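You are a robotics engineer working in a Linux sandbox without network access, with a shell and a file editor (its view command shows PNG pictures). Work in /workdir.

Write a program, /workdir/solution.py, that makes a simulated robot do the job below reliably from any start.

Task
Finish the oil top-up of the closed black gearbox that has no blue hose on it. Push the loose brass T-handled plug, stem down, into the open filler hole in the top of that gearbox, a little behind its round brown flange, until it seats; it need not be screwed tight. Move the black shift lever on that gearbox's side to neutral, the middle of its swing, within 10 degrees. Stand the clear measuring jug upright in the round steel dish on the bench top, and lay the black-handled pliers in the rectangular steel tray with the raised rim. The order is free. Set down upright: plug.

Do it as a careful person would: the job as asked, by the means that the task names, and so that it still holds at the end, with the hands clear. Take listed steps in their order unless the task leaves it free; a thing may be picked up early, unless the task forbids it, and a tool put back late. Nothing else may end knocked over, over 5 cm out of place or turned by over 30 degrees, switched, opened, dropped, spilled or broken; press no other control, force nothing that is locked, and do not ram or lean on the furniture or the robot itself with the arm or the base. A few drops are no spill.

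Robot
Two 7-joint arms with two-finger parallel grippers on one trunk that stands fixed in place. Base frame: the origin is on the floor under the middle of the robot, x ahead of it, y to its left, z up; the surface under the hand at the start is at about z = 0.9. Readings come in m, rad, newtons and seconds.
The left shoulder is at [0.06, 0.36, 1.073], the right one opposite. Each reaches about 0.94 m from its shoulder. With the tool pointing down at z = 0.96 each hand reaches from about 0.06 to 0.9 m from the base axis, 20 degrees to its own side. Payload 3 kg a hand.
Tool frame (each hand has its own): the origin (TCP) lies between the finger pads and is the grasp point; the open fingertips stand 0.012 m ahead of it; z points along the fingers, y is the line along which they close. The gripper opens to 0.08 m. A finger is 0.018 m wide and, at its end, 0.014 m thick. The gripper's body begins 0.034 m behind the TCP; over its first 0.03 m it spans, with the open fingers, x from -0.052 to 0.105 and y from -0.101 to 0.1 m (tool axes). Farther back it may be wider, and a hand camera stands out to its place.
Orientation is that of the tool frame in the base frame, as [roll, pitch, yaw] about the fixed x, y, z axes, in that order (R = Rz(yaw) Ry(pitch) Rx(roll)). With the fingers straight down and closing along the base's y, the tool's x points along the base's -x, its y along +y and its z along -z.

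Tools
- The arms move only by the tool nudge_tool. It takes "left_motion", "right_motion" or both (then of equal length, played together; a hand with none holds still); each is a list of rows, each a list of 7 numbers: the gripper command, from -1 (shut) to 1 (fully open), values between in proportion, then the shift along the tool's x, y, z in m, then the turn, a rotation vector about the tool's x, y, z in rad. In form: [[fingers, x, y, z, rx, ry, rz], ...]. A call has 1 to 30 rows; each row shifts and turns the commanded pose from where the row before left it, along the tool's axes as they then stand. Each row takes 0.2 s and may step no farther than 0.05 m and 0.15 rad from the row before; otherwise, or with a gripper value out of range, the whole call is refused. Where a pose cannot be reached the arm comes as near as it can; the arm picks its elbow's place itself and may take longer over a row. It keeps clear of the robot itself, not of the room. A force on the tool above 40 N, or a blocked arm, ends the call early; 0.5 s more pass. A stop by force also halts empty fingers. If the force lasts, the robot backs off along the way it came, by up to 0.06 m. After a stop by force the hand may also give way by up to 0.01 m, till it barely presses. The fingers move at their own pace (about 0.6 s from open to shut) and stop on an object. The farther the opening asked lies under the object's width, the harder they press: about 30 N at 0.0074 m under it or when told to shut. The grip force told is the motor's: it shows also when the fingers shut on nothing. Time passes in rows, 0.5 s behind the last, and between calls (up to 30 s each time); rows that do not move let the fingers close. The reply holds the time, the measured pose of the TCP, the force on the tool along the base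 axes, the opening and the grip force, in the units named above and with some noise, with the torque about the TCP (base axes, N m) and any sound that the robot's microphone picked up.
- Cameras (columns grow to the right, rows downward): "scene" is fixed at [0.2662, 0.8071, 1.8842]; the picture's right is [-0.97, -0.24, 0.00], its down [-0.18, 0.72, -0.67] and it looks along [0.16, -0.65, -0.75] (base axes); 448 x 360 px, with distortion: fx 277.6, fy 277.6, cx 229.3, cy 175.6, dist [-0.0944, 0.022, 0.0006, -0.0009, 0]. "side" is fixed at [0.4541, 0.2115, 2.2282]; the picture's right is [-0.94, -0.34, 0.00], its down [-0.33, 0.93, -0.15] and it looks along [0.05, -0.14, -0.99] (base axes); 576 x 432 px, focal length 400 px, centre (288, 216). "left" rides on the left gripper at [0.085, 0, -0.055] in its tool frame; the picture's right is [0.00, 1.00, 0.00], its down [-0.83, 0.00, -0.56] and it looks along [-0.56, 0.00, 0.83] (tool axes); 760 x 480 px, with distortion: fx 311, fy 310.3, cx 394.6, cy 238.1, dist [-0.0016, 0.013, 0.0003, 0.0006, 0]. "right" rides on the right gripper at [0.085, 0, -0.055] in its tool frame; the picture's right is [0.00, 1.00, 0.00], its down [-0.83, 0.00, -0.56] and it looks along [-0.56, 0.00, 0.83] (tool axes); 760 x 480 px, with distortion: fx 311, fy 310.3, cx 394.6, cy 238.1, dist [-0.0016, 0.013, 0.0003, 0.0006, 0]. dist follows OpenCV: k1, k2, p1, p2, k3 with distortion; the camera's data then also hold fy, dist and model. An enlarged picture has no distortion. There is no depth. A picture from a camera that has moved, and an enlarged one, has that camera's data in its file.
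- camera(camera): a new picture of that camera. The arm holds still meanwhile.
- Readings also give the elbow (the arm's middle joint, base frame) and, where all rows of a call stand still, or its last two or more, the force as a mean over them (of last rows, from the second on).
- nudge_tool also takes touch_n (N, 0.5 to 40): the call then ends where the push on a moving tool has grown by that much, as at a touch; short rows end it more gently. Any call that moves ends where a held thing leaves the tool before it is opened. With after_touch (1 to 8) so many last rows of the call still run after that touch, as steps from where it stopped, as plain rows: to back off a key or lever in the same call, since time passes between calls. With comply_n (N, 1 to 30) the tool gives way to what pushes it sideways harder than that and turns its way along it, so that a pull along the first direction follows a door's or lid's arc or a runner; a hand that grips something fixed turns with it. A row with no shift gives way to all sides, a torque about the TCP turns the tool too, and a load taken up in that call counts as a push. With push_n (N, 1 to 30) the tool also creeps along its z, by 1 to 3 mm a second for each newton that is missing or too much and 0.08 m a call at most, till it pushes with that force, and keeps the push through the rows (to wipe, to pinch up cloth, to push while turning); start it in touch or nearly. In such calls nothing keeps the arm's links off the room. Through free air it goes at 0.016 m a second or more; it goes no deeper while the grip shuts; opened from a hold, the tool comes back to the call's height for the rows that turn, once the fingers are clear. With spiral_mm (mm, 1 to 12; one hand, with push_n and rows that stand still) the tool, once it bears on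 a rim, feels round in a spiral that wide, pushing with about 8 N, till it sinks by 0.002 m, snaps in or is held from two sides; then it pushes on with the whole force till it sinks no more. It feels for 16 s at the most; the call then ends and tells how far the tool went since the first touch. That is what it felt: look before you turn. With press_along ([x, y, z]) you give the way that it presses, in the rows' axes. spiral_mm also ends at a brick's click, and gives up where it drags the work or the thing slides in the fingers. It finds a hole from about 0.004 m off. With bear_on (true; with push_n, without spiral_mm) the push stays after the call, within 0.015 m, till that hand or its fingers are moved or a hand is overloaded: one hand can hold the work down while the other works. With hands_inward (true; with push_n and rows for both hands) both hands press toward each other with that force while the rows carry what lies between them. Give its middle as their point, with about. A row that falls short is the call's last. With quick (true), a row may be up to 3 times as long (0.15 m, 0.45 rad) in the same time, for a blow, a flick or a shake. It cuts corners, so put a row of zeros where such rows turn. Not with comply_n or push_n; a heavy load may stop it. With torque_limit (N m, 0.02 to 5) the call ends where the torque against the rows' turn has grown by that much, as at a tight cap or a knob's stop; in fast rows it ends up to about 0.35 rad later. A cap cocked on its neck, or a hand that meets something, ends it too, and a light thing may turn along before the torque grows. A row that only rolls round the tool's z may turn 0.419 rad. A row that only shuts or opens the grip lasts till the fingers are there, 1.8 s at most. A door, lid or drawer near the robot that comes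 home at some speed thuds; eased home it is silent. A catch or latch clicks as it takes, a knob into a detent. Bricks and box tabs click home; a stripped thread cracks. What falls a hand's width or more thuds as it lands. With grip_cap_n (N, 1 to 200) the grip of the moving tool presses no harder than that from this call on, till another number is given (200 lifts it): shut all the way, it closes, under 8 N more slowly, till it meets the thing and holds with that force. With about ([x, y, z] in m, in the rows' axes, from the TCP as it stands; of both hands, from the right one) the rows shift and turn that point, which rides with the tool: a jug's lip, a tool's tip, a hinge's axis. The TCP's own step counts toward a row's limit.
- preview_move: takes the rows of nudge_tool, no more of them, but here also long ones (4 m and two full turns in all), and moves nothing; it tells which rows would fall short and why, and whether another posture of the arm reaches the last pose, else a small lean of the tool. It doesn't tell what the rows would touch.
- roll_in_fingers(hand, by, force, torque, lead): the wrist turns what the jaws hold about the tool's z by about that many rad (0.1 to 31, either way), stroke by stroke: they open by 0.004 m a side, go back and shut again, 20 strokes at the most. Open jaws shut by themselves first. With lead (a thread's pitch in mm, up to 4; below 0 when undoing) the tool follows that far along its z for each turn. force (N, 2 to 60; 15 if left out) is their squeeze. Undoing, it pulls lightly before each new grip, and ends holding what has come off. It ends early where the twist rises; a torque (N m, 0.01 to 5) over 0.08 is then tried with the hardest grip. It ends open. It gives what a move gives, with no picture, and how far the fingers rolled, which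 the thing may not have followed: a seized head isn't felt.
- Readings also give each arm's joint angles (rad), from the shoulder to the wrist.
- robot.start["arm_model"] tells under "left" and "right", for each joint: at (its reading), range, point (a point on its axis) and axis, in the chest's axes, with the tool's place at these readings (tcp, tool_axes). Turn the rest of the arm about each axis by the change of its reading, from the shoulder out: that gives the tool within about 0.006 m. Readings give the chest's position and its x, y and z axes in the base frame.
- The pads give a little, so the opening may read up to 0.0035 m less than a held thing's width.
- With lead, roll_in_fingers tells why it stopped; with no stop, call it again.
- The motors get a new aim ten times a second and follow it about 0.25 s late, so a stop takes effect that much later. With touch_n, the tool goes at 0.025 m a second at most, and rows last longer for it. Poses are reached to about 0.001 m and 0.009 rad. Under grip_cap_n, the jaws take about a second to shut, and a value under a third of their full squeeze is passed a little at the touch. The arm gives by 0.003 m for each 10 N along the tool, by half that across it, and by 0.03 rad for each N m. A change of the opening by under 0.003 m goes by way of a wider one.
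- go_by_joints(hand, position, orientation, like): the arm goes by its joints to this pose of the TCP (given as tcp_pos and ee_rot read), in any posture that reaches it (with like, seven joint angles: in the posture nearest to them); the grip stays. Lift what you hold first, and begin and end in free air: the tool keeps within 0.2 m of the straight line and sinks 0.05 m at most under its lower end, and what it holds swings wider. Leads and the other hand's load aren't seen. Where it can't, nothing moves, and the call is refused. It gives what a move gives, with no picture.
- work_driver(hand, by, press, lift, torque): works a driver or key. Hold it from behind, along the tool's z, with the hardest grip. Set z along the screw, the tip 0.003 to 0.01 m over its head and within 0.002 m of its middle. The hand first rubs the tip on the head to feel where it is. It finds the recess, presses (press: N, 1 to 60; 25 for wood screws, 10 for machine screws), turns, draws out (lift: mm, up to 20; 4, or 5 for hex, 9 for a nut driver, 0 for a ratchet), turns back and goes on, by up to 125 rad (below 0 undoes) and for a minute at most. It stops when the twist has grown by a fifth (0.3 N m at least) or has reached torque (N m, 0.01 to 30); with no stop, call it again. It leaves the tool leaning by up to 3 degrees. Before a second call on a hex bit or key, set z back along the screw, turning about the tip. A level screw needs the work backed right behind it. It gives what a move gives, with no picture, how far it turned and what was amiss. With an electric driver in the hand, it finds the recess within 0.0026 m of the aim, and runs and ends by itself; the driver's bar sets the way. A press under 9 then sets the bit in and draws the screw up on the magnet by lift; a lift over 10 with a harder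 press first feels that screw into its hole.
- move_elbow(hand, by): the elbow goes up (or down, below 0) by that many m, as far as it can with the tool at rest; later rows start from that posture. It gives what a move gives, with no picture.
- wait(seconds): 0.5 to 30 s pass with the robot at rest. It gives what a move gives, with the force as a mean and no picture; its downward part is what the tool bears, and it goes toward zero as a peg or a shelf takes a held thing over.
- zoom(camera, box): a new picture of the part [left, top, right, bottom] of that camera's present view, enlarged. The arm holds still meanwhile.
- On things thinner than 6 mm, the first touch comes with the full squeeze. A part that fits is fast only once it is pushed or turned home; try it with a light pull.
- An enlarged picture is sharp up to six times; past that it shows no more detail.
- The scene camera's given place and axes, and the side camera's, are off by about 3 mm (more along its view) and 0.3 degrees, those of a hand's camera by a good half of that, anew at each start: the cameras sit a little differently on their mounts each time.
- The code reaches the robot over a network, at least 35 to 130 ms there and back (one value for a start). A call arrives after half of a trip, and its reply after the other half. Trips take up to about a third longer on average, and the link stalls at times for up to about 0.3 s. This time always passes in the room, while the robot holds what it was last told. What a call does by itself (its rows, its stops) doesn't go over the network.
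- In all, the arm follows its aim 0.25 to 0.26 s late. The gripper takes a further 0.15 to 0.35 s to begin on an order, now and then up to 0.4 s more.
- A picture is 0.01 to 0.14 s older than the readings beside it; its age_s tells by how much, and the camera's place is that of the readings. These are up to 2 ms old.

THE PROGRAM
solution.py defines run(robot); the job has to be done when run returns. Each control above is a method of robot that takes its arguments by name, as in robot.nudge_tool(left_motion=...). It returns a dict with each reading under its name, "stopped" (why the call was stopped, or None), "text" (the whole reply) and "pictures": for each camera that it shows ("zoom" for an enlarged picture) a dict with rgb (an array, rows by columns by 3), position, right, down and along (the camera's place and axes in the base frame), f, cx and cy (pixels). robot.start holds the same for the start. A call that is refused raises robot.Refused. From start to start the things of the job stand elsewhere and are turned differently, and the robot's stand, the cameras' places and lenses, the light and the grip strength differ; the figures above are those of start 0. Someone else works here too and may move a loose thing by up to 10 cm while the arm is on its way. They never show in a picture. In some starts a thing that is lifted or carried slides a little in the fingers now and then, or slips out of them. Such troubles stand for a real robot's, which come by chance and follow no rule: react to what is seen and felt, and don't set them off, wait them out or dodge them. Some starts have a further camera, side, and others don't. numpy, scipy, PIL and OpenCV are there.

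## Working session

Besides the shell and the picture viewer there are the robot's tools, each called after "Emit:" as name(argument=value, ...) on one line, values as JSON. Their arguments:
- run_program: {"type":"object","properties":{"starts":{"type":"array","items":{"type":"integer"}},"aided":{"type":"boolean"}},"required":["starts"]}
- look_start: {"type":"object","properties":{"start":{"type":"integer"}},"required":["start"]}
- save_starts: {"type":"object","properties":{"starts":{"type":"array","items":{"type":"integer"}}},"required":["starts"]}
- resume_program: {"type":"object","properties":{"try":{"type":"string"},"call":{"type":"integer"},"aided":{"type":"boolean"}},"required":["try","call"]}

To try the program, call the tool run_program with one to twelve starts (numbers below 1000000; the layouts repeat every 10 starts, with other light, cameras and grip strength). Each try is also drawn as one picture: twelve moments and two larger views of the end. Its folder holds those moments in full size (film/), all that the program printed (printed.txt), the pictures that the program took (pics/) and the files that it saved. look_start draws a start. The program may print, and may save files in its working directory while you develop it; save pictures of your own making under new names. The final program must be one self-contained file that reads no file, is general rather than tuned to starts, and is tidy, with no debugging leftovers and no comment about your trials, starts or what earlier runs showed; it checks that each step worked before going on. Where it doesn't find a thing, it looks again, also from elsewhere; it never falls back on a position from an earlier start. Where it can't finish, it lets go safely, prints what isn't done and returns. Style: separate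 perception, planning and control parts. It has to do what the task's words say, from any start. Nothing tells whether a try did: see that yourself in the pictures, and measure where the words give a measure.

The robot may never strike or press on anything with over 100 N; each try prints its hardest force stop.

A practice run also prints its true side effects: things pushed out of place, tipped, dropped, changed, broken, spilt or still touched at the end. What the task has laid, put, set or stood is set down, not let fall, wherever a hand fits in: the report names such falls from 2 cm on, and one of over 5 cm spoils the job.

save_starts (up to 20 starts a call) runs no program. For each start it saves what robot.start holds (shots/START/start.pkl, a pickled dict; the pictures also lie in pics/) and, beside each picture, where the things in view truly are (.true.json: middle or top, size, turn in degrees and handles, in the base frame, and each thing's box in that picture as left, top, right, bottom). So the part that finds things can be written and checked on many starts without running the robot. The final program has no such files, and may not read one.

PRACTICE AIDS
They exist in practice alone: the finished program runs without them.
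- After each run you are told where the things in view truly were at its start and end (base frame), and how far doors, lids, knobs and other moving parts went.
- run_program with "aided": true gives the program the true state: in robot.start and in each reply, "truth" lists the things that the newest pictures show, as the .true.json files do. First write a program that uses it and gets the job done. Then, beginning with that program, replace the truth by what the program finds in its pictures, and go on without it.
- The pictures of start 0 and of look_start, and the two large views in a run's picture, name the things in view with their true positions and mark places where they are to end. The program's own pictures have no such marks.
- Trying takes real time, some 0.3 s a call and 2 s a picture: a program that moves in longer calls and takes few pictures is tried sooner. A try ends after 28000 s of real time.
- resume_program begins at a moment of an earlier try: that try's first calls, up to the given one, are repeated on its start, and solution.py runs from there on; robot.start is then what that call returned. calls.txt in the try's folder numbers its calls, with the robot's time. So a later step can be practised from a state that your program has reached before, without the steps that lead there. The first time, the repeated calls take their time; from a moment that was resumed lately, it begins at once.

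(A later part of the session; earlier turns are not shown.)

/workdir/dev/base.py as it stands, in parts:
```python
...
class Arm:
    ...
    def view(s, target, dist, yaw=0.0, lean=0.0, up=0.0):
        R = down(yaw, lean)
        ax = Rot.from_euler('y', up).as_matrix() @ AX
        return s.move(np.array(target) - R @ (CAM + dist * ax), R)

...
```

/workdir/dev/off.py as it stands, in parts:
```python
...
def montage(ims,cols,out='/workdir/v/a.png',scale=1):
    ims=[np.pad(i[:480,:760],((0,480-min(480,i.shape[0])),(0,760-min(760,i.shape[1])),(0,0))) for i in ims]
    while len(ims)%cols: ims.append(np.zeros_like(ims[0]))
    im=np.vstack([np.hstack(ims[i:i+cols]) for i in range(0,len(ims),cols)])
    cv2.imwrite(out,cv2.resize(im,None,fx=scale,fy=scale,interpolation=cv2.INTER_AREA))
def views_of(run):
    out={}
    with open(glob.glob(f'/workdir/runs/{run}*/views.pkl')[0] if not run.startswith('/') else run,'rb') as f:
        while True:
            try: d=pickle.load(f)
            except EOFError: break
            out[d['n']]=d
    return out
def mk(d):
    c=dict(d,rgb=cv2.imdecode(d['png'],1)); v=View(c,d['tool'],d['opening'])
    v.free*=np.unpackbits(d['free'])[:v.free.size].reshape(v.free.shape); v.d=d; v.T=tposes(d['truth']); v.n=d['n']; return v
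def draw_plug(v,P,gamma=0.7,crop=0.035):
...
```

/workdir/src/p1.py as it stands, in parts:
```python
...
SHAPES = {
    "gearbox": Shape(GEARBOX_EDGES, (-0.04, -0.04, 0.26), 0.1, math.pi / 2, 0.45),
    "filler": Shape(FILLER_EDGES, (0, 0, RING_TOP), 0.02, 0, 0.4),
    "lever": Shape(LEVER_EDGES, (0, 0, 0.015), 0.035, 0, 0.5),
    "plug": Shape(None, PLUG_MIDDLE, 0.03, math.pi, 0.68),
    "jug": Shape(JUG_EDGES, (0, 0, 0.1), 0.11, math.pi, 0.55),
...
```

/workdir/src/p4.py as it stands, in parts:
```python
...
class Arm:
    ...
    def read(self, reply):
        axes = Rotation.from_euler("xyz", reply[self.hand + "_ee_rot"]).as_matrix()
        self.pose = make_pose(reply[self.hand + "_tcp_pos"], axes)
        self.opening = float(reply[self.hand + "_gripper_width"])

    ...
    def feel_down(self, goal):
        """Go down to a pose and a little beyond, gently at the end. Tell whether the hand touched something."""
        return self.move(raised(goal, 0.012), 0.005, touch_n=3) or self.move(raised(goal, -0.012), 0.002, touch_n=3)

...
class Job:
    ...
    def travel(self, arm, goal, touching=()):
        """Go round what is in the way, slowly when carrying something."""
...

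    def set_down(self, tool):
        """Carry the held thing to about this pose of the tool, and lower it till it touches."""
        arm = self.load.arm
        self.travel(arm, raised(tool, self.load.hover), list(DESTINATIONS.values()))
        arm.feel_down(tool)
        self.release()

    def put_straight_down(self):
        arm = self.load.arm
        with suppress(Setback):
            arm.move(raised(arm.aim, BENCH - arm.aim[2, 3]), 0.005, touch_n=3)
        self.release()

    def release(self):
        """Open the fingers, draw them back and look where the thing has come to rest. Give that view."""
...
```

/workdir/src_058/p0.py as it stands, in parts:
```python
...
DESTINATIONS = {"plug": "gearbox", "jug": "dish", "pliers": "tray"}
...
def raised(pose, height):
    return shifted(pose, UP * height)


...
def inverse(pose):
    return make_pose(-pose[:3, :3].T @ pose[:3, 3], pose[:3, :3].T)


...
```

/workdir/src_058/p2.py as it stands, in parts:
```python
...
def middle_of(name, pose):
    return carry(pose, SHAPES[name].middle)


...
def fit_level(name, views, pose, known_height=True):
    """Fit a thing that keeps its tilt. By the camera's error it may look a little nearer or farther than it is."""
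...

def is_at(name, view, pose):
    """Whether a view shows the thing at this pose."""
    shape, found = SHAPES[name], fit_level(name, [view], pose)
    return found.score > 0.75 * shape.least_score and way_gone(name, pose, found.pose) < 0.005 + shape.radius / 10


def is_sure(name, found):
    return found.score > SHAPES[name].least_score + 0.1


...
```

```bash
cd /workdir && python - <<'E'
p='/workdir/src/p2.py'; s=open(p).read()
old=s[s.index('def is_at('):s.index('def is_sure')]
new='''def is_at(name, view, pose):
    """Whether a view shows the thing at this pose, judged across the line of sight."""
    shape, found = SHAPES[name], fit_level(name, [view], pose)
    expected, seen = (middle_of(name, place) - view.eye for place in (pose, found.pose))
    aside = np.linalg.norm(np.cross(seen, expected)) / np.linalg.norm(expected)
    return found.score > 0.75 * shape.least_score and aside < 0.003 + shape.radius / 15


'''
open(p,'w').write(s.replace(old,new))
E
sed -n 1,130p runs/058_start177/log.txt | grep -v "sight" | cut -c1-150 | awk '!/  fit/ || !seen[$2]++' | head -60; cat > dev/z1.py <<'E'
exec(open('dev/off.py').read())
V=views_of('058_start177'); ims=[]
for n in [n for n in V if n<=55][-9:]:
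    v=mk(V[n]); ims.append(draw_plug(v,V[n]['world']['plug']))
montage(ims,3,scale=0.55)
E
python dev/z1.py
```

```text
[  0   0.0] plans_to_goal plug 1 [('r', 7.55, 90)] 0.0s
[  1   2.8]    mv l 11  [0.4204 0.4605 1.3291] w 0.0801 j7 0.007  
[  1   2.8] plans_to_stand plug 0 [] 0.0s
[  1   2.8] plans_to_put_aside plug 59 [('l', 3.06, -90), ('l', 4.05, -90), ('l', 4.11, -67), ('l', 4.23, -112)] 0.2s
[  2   5.5]    mv r 7  [ 0.4198 -0.4598  1.3312] w 0.0801 j7 -0.14  
[  4   9.0]    mv l 13  [0.4416 0.0012 1.3301] w 0.06 j7 -0.812  
[  5  11.2]    mv l 8  [0.4392 0.001  1.0339] w 0.06 j7 -0.806  
[  6  11.2]   fit [6] 0.89 plug (0.4415,-0.0002,0.9000) y-90 t0 err[ 1.5 -0.2  0. ] -0
[  7  13.8]    mv l 4  [0.4399 0.0008 0.9565] w 0.06 j7 -0.836  
[  8  13.8]   fit [6, 8] 0.86 plug (0.4417,-0.0007,0.8996) y-91 t0 err[ 1.7 -0.7 -0.4] -1
[  9  15.6]    mv l 1  [ 0.4423 -0.002   0.9579] w 0.06 j7 -0.838  
[ 10  18.6]    mv l 12 {'touch_n': 3} [ 0.4428 -0.0012  0.9249] w 0.06 j7 -0.862  
[ 11  18.6]   fit [11] 0.78 plug (0.4418,-0.0006,0.8996) y-89 t0 err[ 1.8 -0.6 -0.4] 1
[ 12  20.5]    mv l 1 {'grip_cap_n': 200} [ 0.4427 -0.0012  0.9246] w 0.0225 j7 -0.862  
[ 13  22.3]    mv l 6  [ 0.4434 -0.0012  0.9848] w 0.0225 j7 -0.829  
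[ 14  23.2]    mv l 1  [ 0.4434 -0.0012  0.9846] w 0.0225 j7 -0.827  
[ 15  24.0]    mv l 1  [ 0.442  -0.0008  0.9848] w 0.0225 j7 -0.826  
[ 16  27.0]    mv l 10 {'touch_n': 3} [ 0.4414 -0.001   0.9376] w 0.0074 j7 -0.848 STOP touch 
[ 17  28.6]    mv l 1 {'grip_cap_n': 200} [0.4413 0.     0.9375] w 0.0601 j7 -0.855  
[ 18  29.9]    mv l 3  [0.4406 0.0001 0.9735] w 0.0601 j7 -0.834  
[ 19  30.9]    mv l 2  [0.4401 0.0009 1.0469] w 0.0601 j7 -0.808  
[ 20  30.9]   fit [20] 0.88 plug (0.4427,0.0058,0.9126) y-91 t0 err[ 1.7  5.8 12.6] -1
[ 20  30.9] plans_to_goal plug 1 [('r', 6.48, 89)] 0.0s
[ 21  34.2]    mv l 8  [ 0.4444 -0.0018  1.3292] w 0.0601 j7 -0.813  
[ 22  38.2]    mv l 13  [0.4225 0.4568 1.3325] w 0.0601 j7 0.009  
[ 24  41.6]    mv r 13  [0.443  0.0277 1.3346] w 0.0364 j7 -0.719  
[ 25  43.6]    mv r 7  [0.4464 0.0268 1.0545] w 0.0364 j7 -0.646  
[ 26  43.6]   fit [26] 0.88 plug (0.4420,-0.0020,0.9126) y-90 t0 err[ 1.  -2.  12.6] -0
[ 27  46.1]    mv r 4  [0.4452 0.0056 0.9822] w 0.0364 j7 -0.648  
[ 28  46.1]   fit [26, 28] 0.79 plug (0.4421,-0.0030,0.9126) y-90 t0 err[ 1.1 -3.  12.6] 0
[ 29  47.8]    mv r 1  [0.4424 0.0047 0.9775] w 0.0364 j7 -0.651  
[ 30  50.8]    mv r 12 {'touch_n': 3} [ 0.4409 -0.0029  0.943 ] w 0.0364 j7 -0.634  
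[ 31  50.8]   fit [31] 0.73 plug (0.4420,-0.0126,0.9126) y-89 t0 err[  1.  -12.6  12.6] 1
[ 32  52.7]    mv r 5  [0.4416 0.0071 0.9917] w 0.0364 j7 -0.658  
[ 32  52.7] plans_to_goal plug 0 [] 0.0s
[ 32  52.7] plans_to_stand plug 0 [] 0.0s
[ 32  52.7] plans_to_put_aside plug 48 [('l', 5.96, -89), ('l', 6.66, -89), ('l', 7.02, -67), ('l', 7.18, -112)] 0.3s
[ 33  55.5]    mv r 9  [0.4427 0.0062 1.33  ] w 0.0364 j7 -0.775  
[ 34  59.4]    mv r 13  [ 0.4175 -0.4602  1.3291] w 0.0364 j7 -0.154  
[ 36  63.6]    mv l 13  [ 0.4442 -0.0046  1.3301] w 0.0601 j7 -0.805  
[ 37  65.9]    mv l 8  [ 0.443  -0.0015  1.0459] w 0.0601 j7 -0.805  
[ 38  65.9]   fit [38] 0.89 plug (0.4429,0.0054,0.9126) y-90 t0 err[ 1.9  5.4 12.6] -0
[ 39  68.3]    mv l 4  [0.4439 0.0063 0.9707] w 0.0601 j7 -0.824  
[ 40  68.3]   fit [38, 40] 0.78 plug (0.4428,0.0070,0.9126) y-90 t0 err[ 1.8  7.  12.6] -0
[ 41  70.1]    mv l 1  [0.4428 0.0066 0.9709] w 0.0601 j7 -0.833  
[ 42  73.1]    mv l 12 {'touch_n': 3} [0.4418 0.006  0.9368] w 0.0601 j7 -0.853  
[ 43  73.1]   fit [43] 0.68 plug (0.4424,0.0175,0.9126) y-92 t0 err[ 1.4 17.5 12.6] -2
[ 44  75.0]    mv l 5  [0.4421 0.0064 0.9865] w 0.0601 j7 -0.829  
[ 44  75.0] plans_to_goal plug 1 [('r', 15.35, 89)] 0.0s
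[ 45  77.5]    mv l 9  [0.4415 0.0075 1.3304] w 0.0601 j7 -0.817  
[ 46  80.7]    mv l 13  [0.4195 0.4601 1.3308] w 0.0601 j7 0.016  
[ 48  84.9]    mv r 13  [0.442  0.0282 1.3301] w 0.0364 j7 -0.73  
[ 49  87.7]    mv r 7  [0.441  0.0287 1.0507] w 0.0364 j7 -0.654  
[ 50  87.7]   fit [50] 0.88 plug (0.4415,-0.0019,0.9126) y-90 t0 err[ 0.5 -1.9 12.6] -0
[ 51  90.2]    mv r 4  [0.4405 0.0054 0.9775] w 0.0364 j7 -0.644  
[ 52  90.2]   fit [50, 52] 0.78 plug (0.4416,-0.0033,0.9126) y-90 t0 err[ 0.6 -3.3 12.6] -0
[ 53  92.0]    mv r 1  [0.4416 0.0038 0.9776] w 0.0364 j7 -0.637  
[ 54  95.0]    mv r 12 {'touch_n': 3} [ 0.4418 -0.0034  0.9445] w 0.0364 j7 -0.62  
[ 55  95.0]   fit [55] 0.74 plug (0.4416,-0.0120,0.9126) y-88 t0 err[  0.6 -12.   12.6] 2
[ 56  96.9]    mv r 5  [0.4417 0.0075 0.9939] w 0.0364 j7 -0.642  
```

View /workdir/v/a.png

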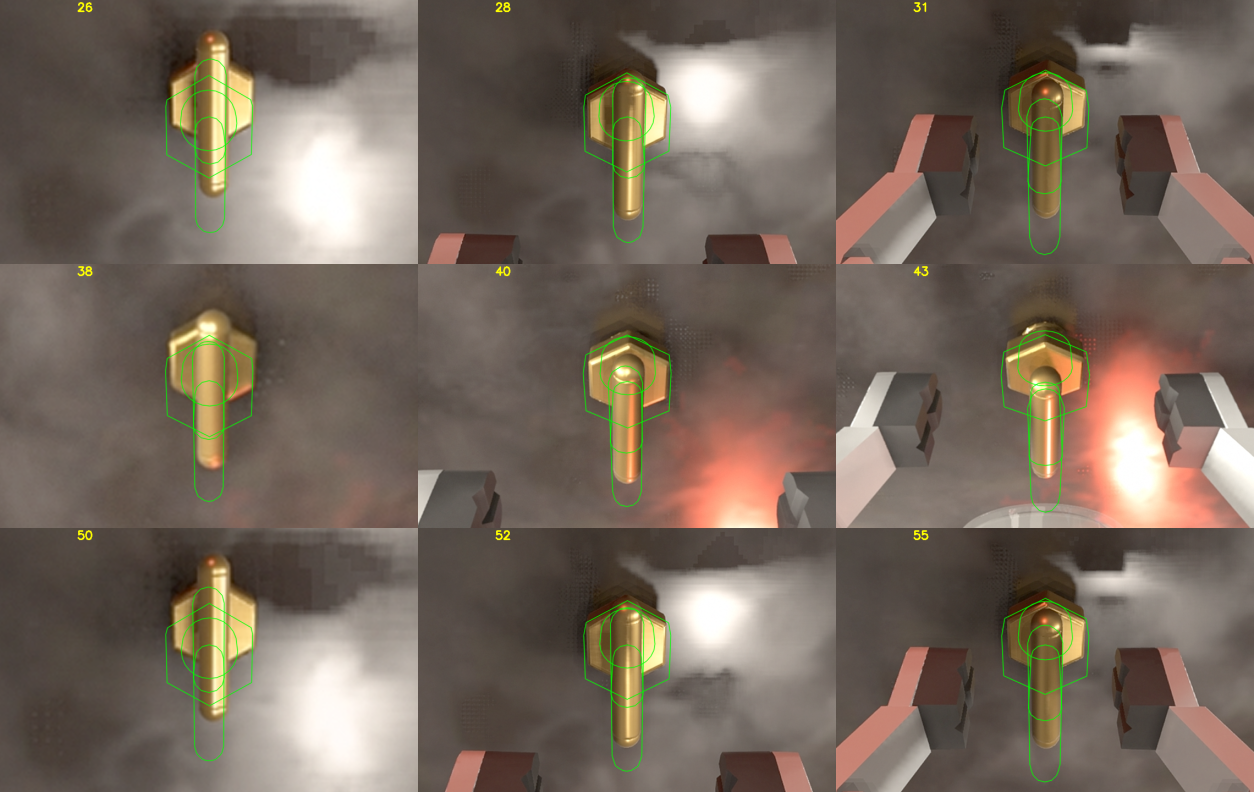

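```bash
cd /workdir && python - <<'E'
p='/workdir/src/p4.py'; s=open(p).read()
old=s[s.index('    def set_down(self'):s.index('    def put_straight_down')]
new='''    def set_down(self, tool):
        """Carry the held thing to about this pose of the tool, and lower it till it touches.

        An early touch is taken to mean that the thing has slid down in the fingers.
        """
        arm = self.load.arm
        self.travel(arm, raised(tool, self.load.hover), list(DESTINATIONS.values()))
        arm.feel_down(tool)
        self.held = inverse(arm.pose) @ tool @ self.held
        self.release()

'''
open(p,'w').write(s.replace(old,new))
E
cat dev/drop2.py; ./build.sh dev/drop.py
```

```text
# dev: forced drops along the carry, in the whole flow, to practise recovery
_D = dict(jug=[1, (0.03, 0.36)], pliers=[1, (0.03, 0.3)], plug=[2, (0.02, 0.36)])
_rng = np.random.default_rng()
_mv = Arm.move
_TN = {'plug': 'oil filler plug', 'jug': 'measuring jug', 'pliers': 'circlip pliers'}
def _move(s, goal, *a, **k):
    j = _S['job']; L = j.load
    if L and L.arm is s and _D[L.name][0] and L.plan.grip.widest < 0.02:
        if _D.get('load') is not L: _D['load'] = L; _D['left'] = _rng.uniform(*_D[L.name][1])
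        d = gap(s.aim, goal)[0]
        if d > _D['left'] and 'touch_n' not in k:
            P = between(s.hand, s.aim, goal, 0.005, 0.05); _mv(s, P[min(len(P) - 1, int(len(P) * _D['left'] / d))], *a)
            _D[L.name][0] -= 1; s.set_fingers(s.opening + 0.004); s.stay(3); s.set_fingers(0)
            _log('DROP', L.name, 'at', s.pose[:3, 3]); _D['report'] = L.name
            j.check_hold()
        _D['left'] -= d
    return _mv(s, goal, *a, **k)
Arm.move = _move
_nd = Job.need
def _need(s, *a):
    try: _nd(s, *a)
    finally:
        th = _D.pop('report', 0)
        if th:
            t = _T.get(_TN[th], {}); P = s.world.get(th)
            _log('LIES', t.get('centre'), t.get('tilt'), t.get('yaw'), 'seen', None if P is None else (middle_of(th, P).round(3), round(np.degrees(tilt_of(P)))))
Job.need = _need
```

Emit:
run_program(starts=[0,1,2,4,5,6,8,9], aided=true)

```text
start 0: the program ran to its end; ended at 198 s after 142 calls; force stops 0; side effects: gearbox b/cap was dropped, not set down; picture: runs/063_start0/film.png
truly, at the start (base frame, m): oil filler plug middle [0.44, 0.15, 0.918], turned -90.0 degrees; bolted gearbox middle [0.686, 0.03, 1.065], turned 90.0 degrees; bolted shift lever middle [0.615, -0.068, 1.171], turned to 31.9 degrees (shut -32.0, open 32.0); measuring jug middle [0.402, -0.18, 0.972], turned -129.0 degrees; parts dish top [0.611, -0.368, 0.914], turned -177.0 degrees; circlip pliers middle [0.572, 0.369, 0.905], turned -90.0 degrees; drying tray top [0.4, 0.416, 0.901], turned 94.0 degrees; inner mounting bolt middle [0.7, -0.157, 1.148], turned to 0.0 degrees (shut 0.0, open 14283.0); bolted output coupling middle [0.52, 0.01, 1.112], turned to 0.0 degrees (shut 0.0, open 360.0); bolt shank middle [0.7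, -0.12, 1.148], slid to 0.0 (shut 0.0, open 0.063); bolt shank middle [0.7, 0.206, 1.149], slid to 0.0 (shut 0.0, open 0.042); outer mounting bolt middle [0.7, 0.233, 1.149], turned to 0.0 degrees (shut 0.0, open 9474.0)
truly, at the end (base frame, m): oil filler plug middle [0.617, 0.046, 1.208], turned -89.0 degrees; bolted gearbox middle [0.686, 0.03, 1.065], turned 90.0 degrees; bolted shift lever middle [0.615, -0.068, 1.171], turned to 32.0 degrees (shut -32.0, open 32.0); measuring jug middle [0.402, -0.18, 0.972], turned -129.0 degrees; parts dish top [0.611, -0.368, 0.914], turned -177.0 degrees; circlip pliers middle [0.572, 0.369, 0.905], turned -90.0 degrees; drying tray top [0.4, 0.416, 0.901], turned 94.0 degrees; outer mounting bolt middle [0.7, 0.233, 1.149], turned to 0.0 degrees (shut 0.0, open 9474.0); gauge needle middle [0.68, -0.56, 1.032], turned to 26.9 degrees (shut 0.0, open 270.0); bolt shank middle [0.7, 0.206, 1.149], slid to 0.0 (shut 0.0, open 0.042); steel tongs middle [0.415, -0.486, 0.908], turned -90.0 degrees; drying tray middle [0.4, 0.416, 0.909], turned 94.0 degrees; heater dial middle [0.505, -0.618, 0.936], turned to 0.0 degrees (shut 0.0, open 90.0); pliers handle middle [0.542, 0.387, 0.906], turned to -0.0 degrees (shut 0.0, open 14.0)
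truly, parts that move: bolted shift lever turns from -32 (shut) to 32 (open) degrees: 31.9 at the start, 31.9 to 32 on the way, 32 at the end; inner mounting bolt turns from 0 (shut) to 14283 (open) degrees: 0 at the start, 0 to 0 on the way, 0 at the end; bolted output coupling turns from 0 (shut) to 360 (open) degrees: 0 at the start, 0 to 0 on the way, 0 at the end; bolt shank slides from 0 (shut) to 63 (open) mm: 0 at the start, 0 to 0 on the way, 0 at the end; bolt shank slides from 0 (shut) to 42 (open) mm: 0 at the start, 0 to 0 on the way, 0 at the end; outer mounting bolt turns from 0 (shut) to 9474 (open) degrees: 0 at the start, 0 to 0 on the way, 0 at the end; gauge needle turns from 0 (shut) to 270 (open) degrees: 26.9 at the start, 26.9 to 26.9 on the way, 26.9 at the end; heater dial turns from 0 (shut) to 90 (open) degrees: 0 at the start, 0 to 0 on the way, 0 at the end
plug: the plug slipped out of the fingers
plug: the plug slipped out of the fingers
plug: the plug slipped out of the fingers
done True

start 1: the program ran to its end; ended at 342 s after 229 calls; force stops 0; side effects: gearbox b/cap tipped; gearbox b/cap was dropped, not set down; picture: runs/063_start1/film.png
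truly, at the start (base frame, m): oil filler plug middle [0.39, 0.1, 0.918], turned -90.0 degrees; bolted gearbox middle [0.636, -0.02, 1.065], turned 90.0 degrees; bolted shift lever middle [0.565, -0.118, 1.171], turned to 31.9 degrees (shut -32.0, open 32.0); measuring jug middle [0.27, -0.122, 0.972], turned -90.0 degrees; parts dish top [0.62, -0.314, 0.914], turned -57.0 degrees; circlip pliers middle [0.522, 0.319, 0.905], turned -90.0 degrees; drying tray top [0.336, 0.28, 0.901], turned 15.0 degrees; outer mounting bolt middle [0.65, 0.183, 1.149], turned to 0.0 degrees (shut 0.0, open 9474.0); bolt shank middle [0.65, 0.157, 1.149], slid to 0.0 (shut 0.0, open 0.042); bolted output coupling middle [0.47, -0.04, 1.112], turned to 0.0 degrees (shut 0.0, open 360.0); clutch spring middle [0.812, 0.247, 1.189], turned -82.0 degrees; clutch spring middle [0.8, 0.337, 1.195], turned -82.0 degrees; clutch spring middle [0.815, 0.225, 1.165], turned -82.0 degrees; clutch spring middle [0.796, 0.363, 1.174], turned -82.0 degrees
truly, at the end (base frame, m): oil filler plug middle [0.219, 0.308, 0.918], turned -136.0 degrees; bolted gearbox middle [0.636, -0.02, 1.065], turned 90.0 degrees; bolted shift lever middle [0.565, -0.118, 1.171], turned to 31.9 degrees (shut -32.0, open 32.0); measuring jug middle [0.27, -0.122, 0.972], turned -90.0 degrees; parts dish top [0.62, -0.314, 0.914], turned -57.0 degrees; circlip pliers middle [0.522, 0.319, 0.905], turned -90.0 degrees; drying tray top [0.335, 0.28, 0.901], turned 15.0 degrees; inner mounting bolt middle [0.65, -0.207, 1.148], turned to 0.0 degrees (shut 0.0, open 14283.0); gauge needle middle [0.63, -0.61, 1.032], turned to 26.9 degrees (shut 0.0, open 270.0); outer mounting bolt middle [0.65, 0.183, 1.149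], turned to 0.0 degrees (shut 0.0, open 9474.0); bolt shank middle [0.65, -0.17, 1.148], slid to 0.0 (shut 0.0, open 0.063); clutch spring middle [0.796, 0.363, 1.174], turned -82.0 degrees; bolt shank middle [0.65, 0.157, 1.149], slid to 0.0 (shut 0.0, open 0.042); clutch spring middle [0.8, 0.337, 1.195], turned -82.0 degrees; clutch spring middle [0.794, 0.376, 1.15], turned -82.0 degrees; hosed input shaft middle [0.782, 0.568, 1.13], turned to -0.0 degrees (shut 0.0, open 360.0)
truly, parts that move: bolted shift lever turns from -32 (shut) to 32 (open) degrees: 31.9 at the start, 31.9 to 31.9 on the way, 31.9 at the end; outer mounting bolt turns from 0 (shut) to 9474 (open) degrees: 0 at the start, 0 to 0 on the way, 0 at the end; bolt shank slides from 0 (shut) to 42 (open) mm: 0 at the start, 0 to 0 on the way, 0 at the end; bolted output coupling turns from 0 (shut) to 360 (open) degrees: 0 at the start, 0 to 0 on the way, -0 at the end; inner mounting bolt turns from 0 (shut) to 14283 (open) degrees: 0 at the start, 0 to 0 on the way, 0 at the end; bolt shank slides from 0 (shut) to 63 (open) mm: 0 at the start, 0 to 0 on the way, 0 at the end; bolted input shaft turns from 0 (shut) to 360 (open) degrees: 0 at the start, 0 to 0 on the way, 0 at the end; gauge needle turns from 0 (shut) to 270 (open) degrees: 26.9 at the start, 26.9 to 26.9 on the way, 26.9 at the end
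plug: the plug slipped out of the fingers
plug: no way to take the plug
plug: no way to take the plug
plug: no way to take the plug
plug: no way to take the plug
plug: no way to take the plug
plug: no way to take the plug
plug: no way to take the plug
plug: no way to take the plug
plug: no way to take the plug
done False

start 2: the program ran to its end; ended at 299 s after 200 calls; force stops 0; side effects: gearbox b/cap tipped; gearbox b/cap on the floor; gearbox b/cap was dropped, not set down; picture: runs/063_start2/film.png
truly, at the start (base frame, m): oil filler plug middle [0.44, 0.2, 0.918], turned -90.0 degrees; bolted gearbox middle [0.686, 0.08, 1.065], turned 90.0 degrees; bolted shift lever middle [0.615, -0.018, 1.171], turned to 31.9 degrees (shut -32.0, open 32.0); measuring jug middle [0.35, -0.194, 0.972], turned -8.0 degrees; parts dish top [0.672, -0.245, 0.914], turned 101.0 degrees; circlip pliers middle [0.572, 0.419, 0.905], turned -90.0 degrees; drying tray top [0.373, 0.48, 0.901], turned -7.0 degrees; bolted output coupling middle [0.52, 0.06, 1.112], turned to 0.0 degrees (shut 0.0, open 360.0)
truly, at the end (base frame, m): oil filler plug middle [-0.424, 0.122, 0.01], turned 127.0 degrees; bolted gearbox middle [0.686, 0.08, 1.065], turned 90.0 degrees; bolted shift lever middle [0.615, -0.018, 1.171], turned to 31.9 degrees (shut -32.0, open 32.0); measuring jug middle [0.35, -0.194, 0.972], turned -8.0 degrees; parts dish top [0.672, -0.245, 0.914], turned 101.0 degrees; circlip pliers middle [0.572, 0.419, 0.905], turned -90.0 degrees; drying tray top [0.373, 0.488, 0.901], turned -8.0 degrees; outer mounting bolt middle [0.7, 0.283, 1.149], turned to 0.0 degrees (shut 0.0, open 9474.0); bolt shank middle [0.7, 0.256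, 1.149], slid to 0.0 (shut 0.0, open 0.042); gauge needle middle [0.68, -0.51, 1.032], turned to 26.9 degrees (shut 0.0, open 270.0); heater dial middle [0.505, -0.568, 0.936], turned to 0.0 degrees (shut 0.0, open 90.0); steel tongs middle [0.415, -0.436, 0.908], turned -90.0 degrees; drying tray middle [0.373, 0.488, 0.909], turned -8.0 degrees; pliers handle middle [0.542, 0.437, 0.906], turned to -0.0 degrees (shut 0.0, open 14.0)
truly, parts that move: bolted shift lever turns from -32 (shut) to 32 (open) degrees: 31.9 at the start, 31.9 to 31.9 on the way, 31.9 at the end; bolted output coupling turns from 0 (shut) to 360 (open) degrees: 0 at the start, 0 to 0 on the way, 0 at the end; outer mounting bolt turns from 0 (shut) to 9474 (open) degrees: 0 at the start, 0 to 0 on the way, 0 at the end; bolt shank slides from 0 (shut) to 42 (open) mm: 0 at the start, 0 to 0 on the way, 0 at the end; inner mounting bolt turns from 0 (shut) to 14283 (open) degrees: 0 at the start, 0 to 0 on the way, 0 at the end; bolt shank slides from 0 (shut) to 63 (open) mm: 0 at the start, 0 to 0 on the way, 0 at the end; gauge needle turns from 0 (shut) to 270 (open) degrees: 26.9 at the start, 26.9 to 26.9 on the way, 26.9 at the end; heater dial turns from 0 (shut) to 90 (open) degrees: 0 at the start, 0 to 0 on the way, 0 at the end
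plug: the plug slipped out of the fingers
plug: the plug slipped out of the fingers
plug: no plug found
plug: no plug found
plug: no plug found
plug: no plug found
plug: no plug found
plug: no plug found
plug: no plug found
plug: no plug found
done False

start 4: the program ran to its end; ended at 308 s after 205 calls; force stops 0; side effects: gearbox b/cap tipped; gearbox b/cap on the floor; gearbox b/cap was dropped, not set down; picture: runs/063_start4/film.png
truly, at the start (base frame, m): oil filler plug middle [0.39, 0.15, 0.918], turned -90.0 degrees; bolted gearbox middle [0.636, 0.03, 1.065], turned 90.0 degrees; bolted shift lever middle [0.565, -0.068, 1.171], turned to 31.9 degrees (shut -32.0, open 32.0); measuring jug middle [0.291, -0.18, 0.972], turned -3.0 degrees; parts dish top [0.549, -0.299, 0.914], turned 85.0 degrees; circlip pliers middle [0.522, 0.369, 0.905], turned -90.0 degrees; drying tray top [0.347, 0.283, 0.901], turned -176.0 degrees; inner mounting bolt middle [0.65, -0.157, 1.148], turned to 0.0 degrees (shut 0.0, open 14283.0); bolt shank middle [0.65, -0.12, 1.148], slid to 0.0 (shut 0.0, open 0.063); bolted output coupling middle [0.47, 0.01, 1.112], turned to 0.0 degrees (shut 0.0, open 360.0)
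truly, at the end (base frame, m): oil filler plug middle [0.358, 0.629, 0.015], turned 136.0 degrees; bolted gearbox middle [0.636, 0.03, 1.065], turned 90.0 degrees; bolted shift lever middle [0.565, -0.068, 1.171], turned to 31.9 degrees (shut -32.0, open 32.0); measuring jug middle [0.291, -0.18, 0.972], turned -3.0 degrees; parts dish top [0.549, -0.299, 0.914], turned 85.0 degrees; circlip pliers middle [0.522, 0.369, 0.905], turned -90.0 degrees; drying tray top [0.347, 0.283, 0.901], turned -176.0 degrees; outer mounting bolt middle [0.65, 0.233, 1.149], turned to 0.0 degrees (shut 0.0, open 9474.0); gauge needle middle [0.63, -0.56, 1.032], turned to 26.9 degrees (shut 0.0, open 270.0); bolt shank middle [0.65, 0.207, 1.149], slid to 0.0 (shut 0.0, open 0.042); clutch spring middle [0.8, 0.387, 1.195], turned -82.0 degrees; clutch spring middle [0.796, 0.413, 1.174], turned -82.0 degrees; clutch spring middle [0.794, 0.426, 1.15], turned -82.0 degrees; inner mounting bolt middle [0.65, -0.157, 1.148], turned to 0.0 degrees (shut 0.0, open 14283.0); steel tongs middle [0.365, -0.486, 0.908], turned -90.0 degrees; heater dial middle [0.455, -0.618, 0.936], turned to 0.0 degrees (shut 0.0, open 90.0)
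truly, parts that move: bolted shift lever turns from -32 (shut) to 32 (open) degrees: 31.9 at the start, 31.9 to 31.9 on the way, 31.9 at the end; inner mounting bolt turns from 0 (shut) to 14283 (open) degrees: 0 at the start, 0 to 0 on the way, 0 at the end; bolt shank slides from 0 (shut) to 63 (open) mm: 0 at the start, 0 to 0 on the way, 0 at the end; bolted output coupling turns from 0 (shut) to 360 (open) degrees: 0 at the start, 0 to 0 on the way, 0 at the end; outer mounting bolt turns from 0 (shut) to 9474 (open) degrees: 0 at the start, 0 to 0 on the way, 0 at the end; bolt shank slides from 0 (shut) to 42 (open) mm: 0 at the start, 0 to 0 on the way, 0 at the end; heater dial turns from 0 (shut) to 90 (open) degrees: 0 at the start, 0 to 0 on the way, 0 at the end; pliers handle turns from 0 (shut) to 14 (open) degrees: -0 at the start, -0 to -0 on the way, -0 at the end
plug: the plug slipped out of the fingers
plug: the plug slipped out of the fingers
plug: the plug slipped out of the fingers
plug: no plug found
plug: no plug found
plug: no plug found
plug: no plug found
plug: no plug found
plug: no plug found
plug: no plug found
done False

start 5: the program ran to its end; ended at 469 s after 313 calls; force stops 0; side effects: gearbox b/cap was dropped, not set down; picture: runs/063_start5/film.png
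truly, at the start (base frame, m): oil filler plug middle [0.44, 0.2, 0.918], turned -90.0 degrees; bolted gearbox middle [0.686, 0.08, 1.065], turned 90.0 degrees; bolted shift lever middle [0.615, -0.017, 1.171], turned to 31.9 degrees (shut -32.0, open 32.0); measuring jug middle [0.44, -0.122, 0.972], turned 98.0 degrees; parts dish top [0.665, -0.194, 0.914], turned -163.0 degrees; circlip pliers middle [0.571, 0.419, 0.905], turned -90.0 degrees; drying tray top [0.41, 0.505, 0.901], turned 96.0 degrees; bolted output coupling middle [0.52, 0.06, 1.112], turned to 0.0 degrees (shut 0.0, open 360.0)
truly, at the end (base frame, m): oil filler plug middle [0.616, 0.096, 1.208], turned -28.0 degrees; bolted gearbox middle [0.686, 0.08, 1.065], turned 90.0 degrees; bolted shift lever middle [0.615, -0.017, 1.171], turned to 32.0 degrees (shut -32.0, open 32.0); measuring jug middle [0.44, -0.122, 0.972], turned 98.0 degrees; parts dish top [0.665, -0.194, 0.914], turned -163.0 degrees; circlip pliers middle [0.571, 0.419, 0.905], turned -90.0 degrees; drying tray top [0.41, 0.505, 0.901], turned 96.0 degrees; outer mounting bolt middle [0.7, 0.283, 1.149], turned to 0.0 degrees (shut 0.0, open 9474.0); bolt shank middle [0.7, 0.257, 1.149], slid to 0.0 (shut 0.0, open 0.042); gauge needle middle [0.68, -0.51, 1.032], turned to 26.9 degrees (shut 0.0, open 270.0); heater dial middle [0.505, -0.568, 0.936], turned to 0.0 degrees (shut 0.0, open 90.0); steel tongs middle [0.416, -0.436, 0.908], turned -90.0 degrees; drying tray middle [0.41, 0.505, 0.909], turned 96.0 degrees; pliers handle middle [0.541, 0.438, 0.906], turned to -0.0 degrees (shut 0.0, open 14.0)
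truly, parts that move: bolted shift lever turns from -32 (shut) to 32 (open) degrees: 31.9 at the start, 31.9 to 32 on the way, 32 at the end; bolted output coupling turns from 0 (shut) to 360 (open) degrees: 0 at the start, 0 to 0 on the way, -0 at the end; outer mounting bolt turns from 0 (shut) to 9474 (open) degrees: 0 at the start, 0 to 0 on the way, 0 at the end; bolt shank slides from 0 (shut) to 42 (open) mm: 0 at the start, 0 to 0 on the way, 0 at the end; inner mounting bolt turns from 0 (shut) to 14283 (open) degrees: 0 at the start, 0 to 0 on the way, 0 at the end; bolt shank slides from 0 (shut) to 63 (open) mm: 0 at the start, 0 to 0 on the way, 0 at the end; gauge needle turns from 0 (shut) to 270 (open) degrees: 26.9 at the start, 26.9 to 26.9 on the way, 26.9 at the end; heater dial turns from 0 (shut) to 90 (open) degrees: 0 at the start, 0 to 0 on the way, 0 at the end
plug: stopped in row 14 (left hand): the held thing left the tool; the commanded pose is now the measured one
plug: the fingers did not close on the plug
plug: stopped in row 10 (left hand): the held thing left the tool; the commanded pose is now the measured one
plug: the plug slipped out of the fingers
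plug: the plug slipped out of the fingers
plug: the plug slipped out of the fingers
plug: the plug slipped out of the fingers
done True

start 6: the program ran to its end; ended at 194 s after 139 calls; force stops 0; side effects: none; picture: runs/063_start6/film.png
truly, at the start (base frame, m): oil filler plug middle [0.39, 0.15, 0.918], turned -90.0 degrees; bolted gearbox middle [0.636, 0.03, 1.065], turned 90.0 degrees; bolted shift lever middle [0.565, -0.067, 1.171], turned to 31.9 degrees (shut -32.0, open 32.0); measuring jug middle [0.338, -0.207, 0.972], turned -91.0 degrees; parts dish top [0.53, -0.348, 0.914], turned 157.0 degrees; circlip pliers middle [0.521, 0.369, 0.905], turned -90.0 degrees; drying tray top [0.345, 0.454, 0.901], turned 89.0 degrees; bolted output coupling middle [0.47, 0.01, 1.112], turned to 0.0 degrees (shut 0.0, open 360.0); bolt shank middle [0.65, 0.207, 1.149], slid to 0.0 (shut 0.0, open 0.042); outer mounting bolt middle [0.65, 0.233, 1.149], turned to 0.0 degrees (shut 0.0, open 9474.0); bolt shank middle [0.65, -0.12, 1.148], slid to 0.0 (shut 0.0, open 0.063); inner mounting bolt middle [0.65, -0.157, 1.148], turned to 0.0 degrees (shut 0.0, open 14283.0); clutch spring middle [0.812, 0.297, 1.189], turned -82.0 degrees; clutch spring middle [0.815, 0.275, 1.165], turned -82.0 degrees; clutch spring middle [0.799, 0.387, 1.195], turned -82.0 degrees
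truly, at the end (base frame, m): oil filler plug middle [0.567, 0.046, 1.208], turned -59.0 degrees; bolted gearbox middle [0.636, 0.03, 1.065], turned 90.0 degrees; bolted shift lever middle [0.565, -0.067, 1.171], turned to 32.0 degrees (shut -32.0, open 32.0); measuring jug middle [0.338, -0.207, 0.972], turned -91.0 degrees; parts dish top [0.53, -0.348, 0.914], turned 157.0 degrees; circlip pliers middle [0.521, 0.369, 0.905], turned -90.0 degrees; drying tray top [0.345, 0.454, 0.901], turned 89.0 degrees; outer mounting bolt middle [0.65, 0.233, 1.149], turned to 0.0 degrees (shut 0.0, open 9474.0); gauge needle middle [0.63, -0.56, 1.032], turned to 26.9 degrees (shut 0.0, open 270.0); bolt shank middle [0.65, 0.207, 1.149], slid to 0.0 (shut 0.0, open 0.042); clutch spring middle [0.796, 0.413, 1.174], turned -82.0 degrees; clutch spring middle [0.794, 0.426, 1.15], turned -82.0 degrees; inner mounting bolt middle [0.65, -0.157, 1.148], turned to 0.0 degrees (shut 0.0, open 14283.0); steel tongs middle [0.366, -0.486, 0.908], turned -90.0 degrees; heater dial middle [0.455, -0.618, 0.936], turned to 0.0 degrees (shut 0.0, open 90.0); drying tray middle [0.345, 0.454, 0.909], turned 89.0 degrees
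truly, parts that move: bolted shift lever turns from -32 (shut) to 32 (open) degrees: 31.9 at the start, 31.9 to 32 on the way, 32 at the end; bolted output coupling turns from 0 (shut) to 360 (open) degrees: 0 at the start, 0 to 0 on the way, 0 at the end; bolt shank slides from 0 (shut) to 42 (open) mm: 0 at the start, 0 to 0 on the way, 0 at the end; outer mounting bolt turns from 0 (shut) to 9474 (open) degrees: 0 at the start, 0 to 0 on the way, 0 at the end; bolt shank slides from 0 (shut) to 63 (open) mm: 0 at the start, 0 to 0 on the way, 0 at the end; inner mounting bolt turns from 0 (shut) to 14283 (open) degrees: 0 at the start, 0 to 0 on the way, 0 at the end; gauge needle turns from 0 (shut) to 270 (open) degrees: 26.9 at the start, 26.9 to 26.9 on the way, 26.9 at the end; heater dial turns from 0 (shut) to 90 (open) degrees: 0 at the start, 0 to 0 on the way, 0 at the end
plug: the plug slipped out of the fingers
plug: the plug slipped out of the fingers
plug: the plug slipped out of the fingers
done True

start 8: the program ran to its end; ended at 369 s after 253 calls; force stops 0; side effects: gearbox b/cap tipped; gearbox b/cap was dropped, not set down; picture: runs/063_start8/film.png
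truly, at the start (base frame, m): oil filler plug middle [0.39, 0.2, 0.918], turned -90.0 degrees; bolted gearbox middle [0.636, 0.08, 1.065], turned 90.0 degrees; bolted shift lever middle [0.565, -0.017, 1.171], turned to 31.9 degrees (shut -32.0, open 32.0); measuring jug middle [0.318, -0.184, 0.972], turned 169.0 degrees; parts dish top [0.622, -0.226, 0.914], turned 16.0 degrees; circlip pliers middle [0.521, 0.419, 0.905], turned -90.0 degrees; drying tray top [0.318, 0.469, 0.901], turned 172.0 degrees; bolt shank middle [0.65, 0.257, 1.149], slid to 0.0 (shut 0.0, open 0.042); outer mounting bolt middle [0.65, 0.283, 1.149], turned to 0.0 degrees (shut 0.0, open 9474.0); bolted output coupling middle [0.47, 0.06, 1.112], turned to 0.0 degrees (shut 0.0, open 360.0); clutch spring middle [0.812, 0.347, 1.189], turned -82.0 degrees; clutch spring middle [0.815, 0.325, 1.165], turned -82.0 degrees; clutch spring middle [0.799, 0.437, 1.195], turned -82.0 degrees; clutch spring middle [0.817, 0.315, 1.142], turned -82.0 degrees; clutch spring middle [0.796, 0.463, 1.174], turned -82.0 degrees; clutch spring middle [0.794, 0.476, 1.15], turned -82.0 degrees
truly, at the end (base frame, m): oil filler plug middle [0.518, -0.006, 0.91], turned -179.0 degrees; bolted gearbox middle [0.636, 0.08, 1.065], turned 90.0 degrees; bolted shift lever middle [0.565, -0.017, 1.171], turned to 31.9 degrees (shut -32.0, open 32.0); measuring jug middle [0.318, -0.184, 0.972], turned 169.0 degrees; parts dish top [0.622, -0.226, 0.914], turned 16.0 degrees; circlip pliers middle [0.521, 0.419, 0.905], turned -90.0 degrees; drying tray top [0.318, 0.469, 0.901], turned 172.0 degrees; bolt shank middle [0.65, 0.257, 1.149], slid to 0.0 (shut 0.0, open 0.042); gauge needle middle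 [0.63, -0.51, 1.032], turned to 26.9 degrees (shut 0.0, open 270.0); clutch spring middle [0.796, 0.463, 1.174], turned -82.0 degrees; heater dial middle [0.455, -0.568, 0.936], turned to 0.0 degrees (shut 0.0, open 90.0); clutch spring middle [0.794, 0.476, 1.15], turned -82.0 degrees; steel tongs middle [0.366, -0.436, 0.908], turned -90.0 degrees; pliers handle middle [0.491, 0.438, 0.906], turned to -0.0 degrees (shut 0.0, open 14.0); drying tray middle [0.318, 0.469, 0.909], turned 172.0 degrees; clutch spring middle [0.794, 0.478, 1.092], turned -82.0 degrees
truly, parts that move: bolted shift lever turns from -32 (shut) to 32 (open) degrees: 31.9 at the start, 31.9 to 31.9 on the way, 31.9 at the end; bolt shank slides from 0 (shut) to 42 (open) mm: 0 at the start, 0 to 0 on the way, 0 at the end; outer mounting bolt turns from 0 (shut) to 9474 (open) degrees: 0 at the start, 0 to 0 on the way, 0 at the end; bolted output coupling turns from 0 (shut) to 360 (open) degrees: 0 at the start, 0 to 0 on the way, 0 at the end; inner mounting bolt turns from 0 (shut) to 14283 (open) degrees: 0 at the start, 0 to 0 on the way, 0 at the end; bolt shank slides from 0 (shut) to 63 (open) mm: 0 at the start, 0 to 0 on the way, 0 at the end; bolted input shaft turns from 0 (shut) to 360 (open) degrees: 0 at the start, 0 to 0 on the way, 0 at the end; gauge needle turns from 0 (shut) to 270 (open) degrees: 26.9 at the start, 26.9 to 26.9 on the way, 26.9 at the end
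plug: the plug slipped out of the fingers
plug: the plug slipped out of the fingers
plug: no way to take the plug
plug: no way to take the plug
plug: no way to take the plug
plug: no way to take the plug
plug: no way to take the plug
plug: no way to take the plug
plug: no way to take the plug
plug: no way to take the plug
done False

start 9: the program ran to its end; ended at 303 s after 218 calls; force stops 0; side effects: none; picture: runs/063_start9/film.png
truly, at the start (base frame, m): oil filler plug middle [0.44, 0.2, 0.918], turned -90.0 degrees; bolted gearbox middle [0.686, 0.08, 1.065], turned 90.0 degrees; bolted shift lever middle [0.615, -0.018, 1.171], turned to 31.9 degrees (shut -32.0, open 32.0); measuring jug middle [0.386, -0.092, 0.972], turned 137.0 degrees; parts dish top [0.6, -0.23, 0.914], turned -80.0 degrees; circlip pliers middle [0.572, 0.419, 0.905], turned -90.0 degrees; drying tray top [0.38, 0.454, 0.901], turned 28.0 degrees; bolted output coupling middle [0.52, 0.06, 1.112], turned to 0.0 degrees (shut 0.0, open 360.0)
truly, at the end (base frame, m): oil filler plug middle [0.617, 0.096, 1.208], turned -59.0 degrees; bolted gearbox middle [0.686, 0.08, 1.065], turned 90.0 degrees; bolted shift lever middle [0.615, -0.018, 1.171], turned to 32.0 degrees (shut -32.0, open 32.0); measuring jug middle [0.386, -0.092, 0.972], turned 137.0 degrees; parts dish top [0.6, -0.23, 0.914], turned -80.0 degrees; circlip pliers middle [0.572, 0.419, 0.905], turned -90.0 degrees; drying tray top [0.38, 0.454, 0.901], turned 28.0 degrees; outer mounting bolt middle [0.7, 0.283, 1.149], turned to 0.0 degrees (shut 0.0, open 9474.0); bolt shank middle [0.7, 0.256, 1.149], slid to 0.0 (shut 0.0, open 0.042); gauge needle middle [0.68, -0.51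, 1.032], turned to 26.9 degrees (shut 0.0, open 270.0); heater dial middle [0.505, -0.568, 0.936], turned to 0.0 degrees (shut 0.0, open 90.0); steel tongs middle [0.415, -0.436, 0.908], turned -90.0 degrees; drying tray middle [0.38, 0.454, 0.909], turned 28.0 degrees; pliers handle middle [0.542, 0.437, 0.906], turned to -0.0 degrees (shut 0.0, open 14.0)
truly, parts that move: bolted shift lever turns from -32 (shut) to 32 (open) degrees: 31.9 at the start, 31.9 to 32 on the way, 32 at the end; bolted output coupling turns from 0 (shut) to 360 (open) degrees: 0 at the start, 0 to 0 on the way, -0 at the end; outer mounting bolt turns from 0 (shut) to 9474 (open) degrees: 0 at the start, 0 to 0 on the way, 0 at the end; bolt shank slides from 0 (shut) to 42 (open) mm: 0 at the start, 0 to 0 on the way, 0 at the end; inner mounting bolt turns from 0 (shut) to 14283 (open) degrees: 0 at the start, 0 to 0 on the way, 0 at the end; bolt shank slides from 0 (shut) to 63 (open) mm: 0 at the start, 0 to 0 on the way, 0 at the end; pliers handle turns from 0 (shut) to 14 (open) degrees: -0 at the start, -0 to -0 on the way, -0 at the end; heater dial turns from 0 (shut) to 90 (open) degrees: 0 at the start, 0 to 0 on the way, 0 at the end
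plug: stopped in row 5 (left hand): the held thing left the tool; the commanded pose is now the measured one
plug: the plug slipped out of the fingers
plug: the plug slipped out of the fingers
plug: the fingers did not close on the plug
done True
```

```bash
cd /workdir && ./build.sh final && awk 'length>120{print FILENAME": "FNR}' solution.py; diff -u src_057/p1.py src/p1.py | grep -c '^[+-]'; for s in 0 1 2 4 5 6 8 9; do echo == $s; grep -hE "DROP|LIES" runs/063_start$s/log.txt | cut -c1-150; done
```

```text
7
== 0
[ 36  52.9] DROP at [0.4411 0.1495 1.0761]
[ 47  63.1] LIES [0.441, 0.15, 0.918] 0 -90.0 seen (array([0.441, 0.149, 0.917]), 0) hole [0.614 0.045]
[ 64  92.2] DROP at [0.4403 0.1501 1.1201]
[ 75 102.7] LIES [0.44, 0.149, 0.918] 0 -90.0 seen (array([0.441, 0.148, 0.917]), 0) hole [0.614 0.045]
[ 92 131.1] DROP at [0.4421 0.1498 1.0147]
[104 144.3] LIES [0.442, 0.15, 0.918] 0 -90.0 seen (array([0.442, 0.149, 0.917]), 0) hole [0.614 0.045]
== 1
[ 39  55.4] DROP at [0.5255 0.0148 1.2812]
[ 47  66.0] LIES [0.219, 0.308, 0.918] 75 -136.0 seen (array([0.217, 0.308, 0.91 ]), 113) hole [ 0.564 -0.007]
== 2
[ 38  54.3] DROP at [0.4361 0.198  1.1059]
[ 51  64.5] LIES [0.436, 0.2, 0.918] 0 -89.0 seen (array([0.44 , 0.198, 0.917]), 0) hole [0.617 0.093]
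[ 69  98.8] DROP at [0.5963 0.1041 1.2829]
[ 88 129.8] LIES [-0.424, 0.122, 0.01] 113 127.0 seen None hole [0.617 0.093]
== 4
[ 32  48.6] DROP at [0.3891 0.1512 1.2546]
[ 44  59.1] LIES [0.389, 0.15, 0.918] 0 -90.0 seen (array([0.389, 0.149, 0.917]), 0) hole [0.566 0.047]
[ 60  90.1] DROP at [0.3888 0.151  1.2127]
[ 72 100.4] LIES [0.389, 0.151, 0.918] 0 -90.0 seen (array([0.389, 0.15 , 0.917]), 0) hole [0.566 0.047]
[ 90 134.7] DROP at [0.5046 0.0834 1.2809]
[109 163.7] LIES [0.358, 0.629, 0.015] 73 136.0 seen None hole [0.566 0.047]
== 5
[162 240.2] DROP at [0.4472 0.1507 0.9873]
[175 252.7] LIES [0.447, 0.15, 0.918] 0 -50.0 seen (array([0.446, 0.152, 0.917]), 0) hole [0.613 0.098]
[236 352.1] DROP at [0.4094 0.1386 1.2513]
[246 361.8] LIES [0.413, 0.137, 0.918] 0 -32.0 seen (array([0.412, 0.139, 0.917]), 0) hole [0.613 0.098]
[263 389.5] DROP at [0.412  0.1379 1.1827]
[274 399.2] LIES [0.414, 0.136, 0.918] 0 -32.0 seen (array([0.413, 0.138, 0.917]), 0) hole [0.613 0.098]
== 6
[ 37  49.0] DROP at [0.3911 0.1483 0.9968]
[ 50  61.9] LIES [0.391, 0.15, 0.918] 0 -90.0 seen (array([0.393, 0.15 , 0.917]), 0) hole [0.568 0.046]
[ 65  89.2] DROP at [0.3924 0.1494 0.9867]
[ 76 102.9] LIES [0.393, 0.15, 0.918] 0 -90.0 seen (array([0.394, 0.15 , 0.917]), 0) hole [0.568 0.046]
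[ 93 132.5] DROP at [0.4471 0.1168 1.2812]
[104 144.0] LIES [0.447, 0.117, 0.918] 0 -90.0 seen (array([0.449, 0.117, 0.917]), 0) hole [0.568 0.046]
== 8
[ 41  56.2] DROP at [0.3878 0.1981 1.0728]
[ 54  66.8] LIES [0.388, 0.201, 0.918] 0 -90.0 seen (array([0.391, 0.199, 0.917]), 0) hole [0.57  0.094]
[ 71 101.1] DROP at [0.4937 0.1379 1.2816]
[ 82 111.8] LIES [0.518, -0.006, 0.91] 113 -179.0 seen (array([ 0.515, -0.005,  0.91 ]), 113) hole [0.57  0.094]
== 9
[ 72  99.5] DROP at [0.544  0.1397 1.2826]
[ 85 109.7] LIES [0.494, 0.161, 0.91] 113 -84.0 seen (array([0.493, 0.163, 0.91 ]), 113) hole [0.611 0.098]
[121 165.5] DROP at [0.6042 0.1046 1.2823]
[143 185.8] LIES [0.607, 0.1, 1.212] 0 -60.0 seen (array([0.609, 0.101, 1.206]), 0) hole [0.611 0.098]
[190 266.4] DROP at [0.6101 0.1025 1.2228]
[217 299.3] LIES [0.617, 0.096, 1.208] 0 -59.0 seen (array([0.618, 0.099, 1.204]), 0) hole [0.617 0.1  ]
```

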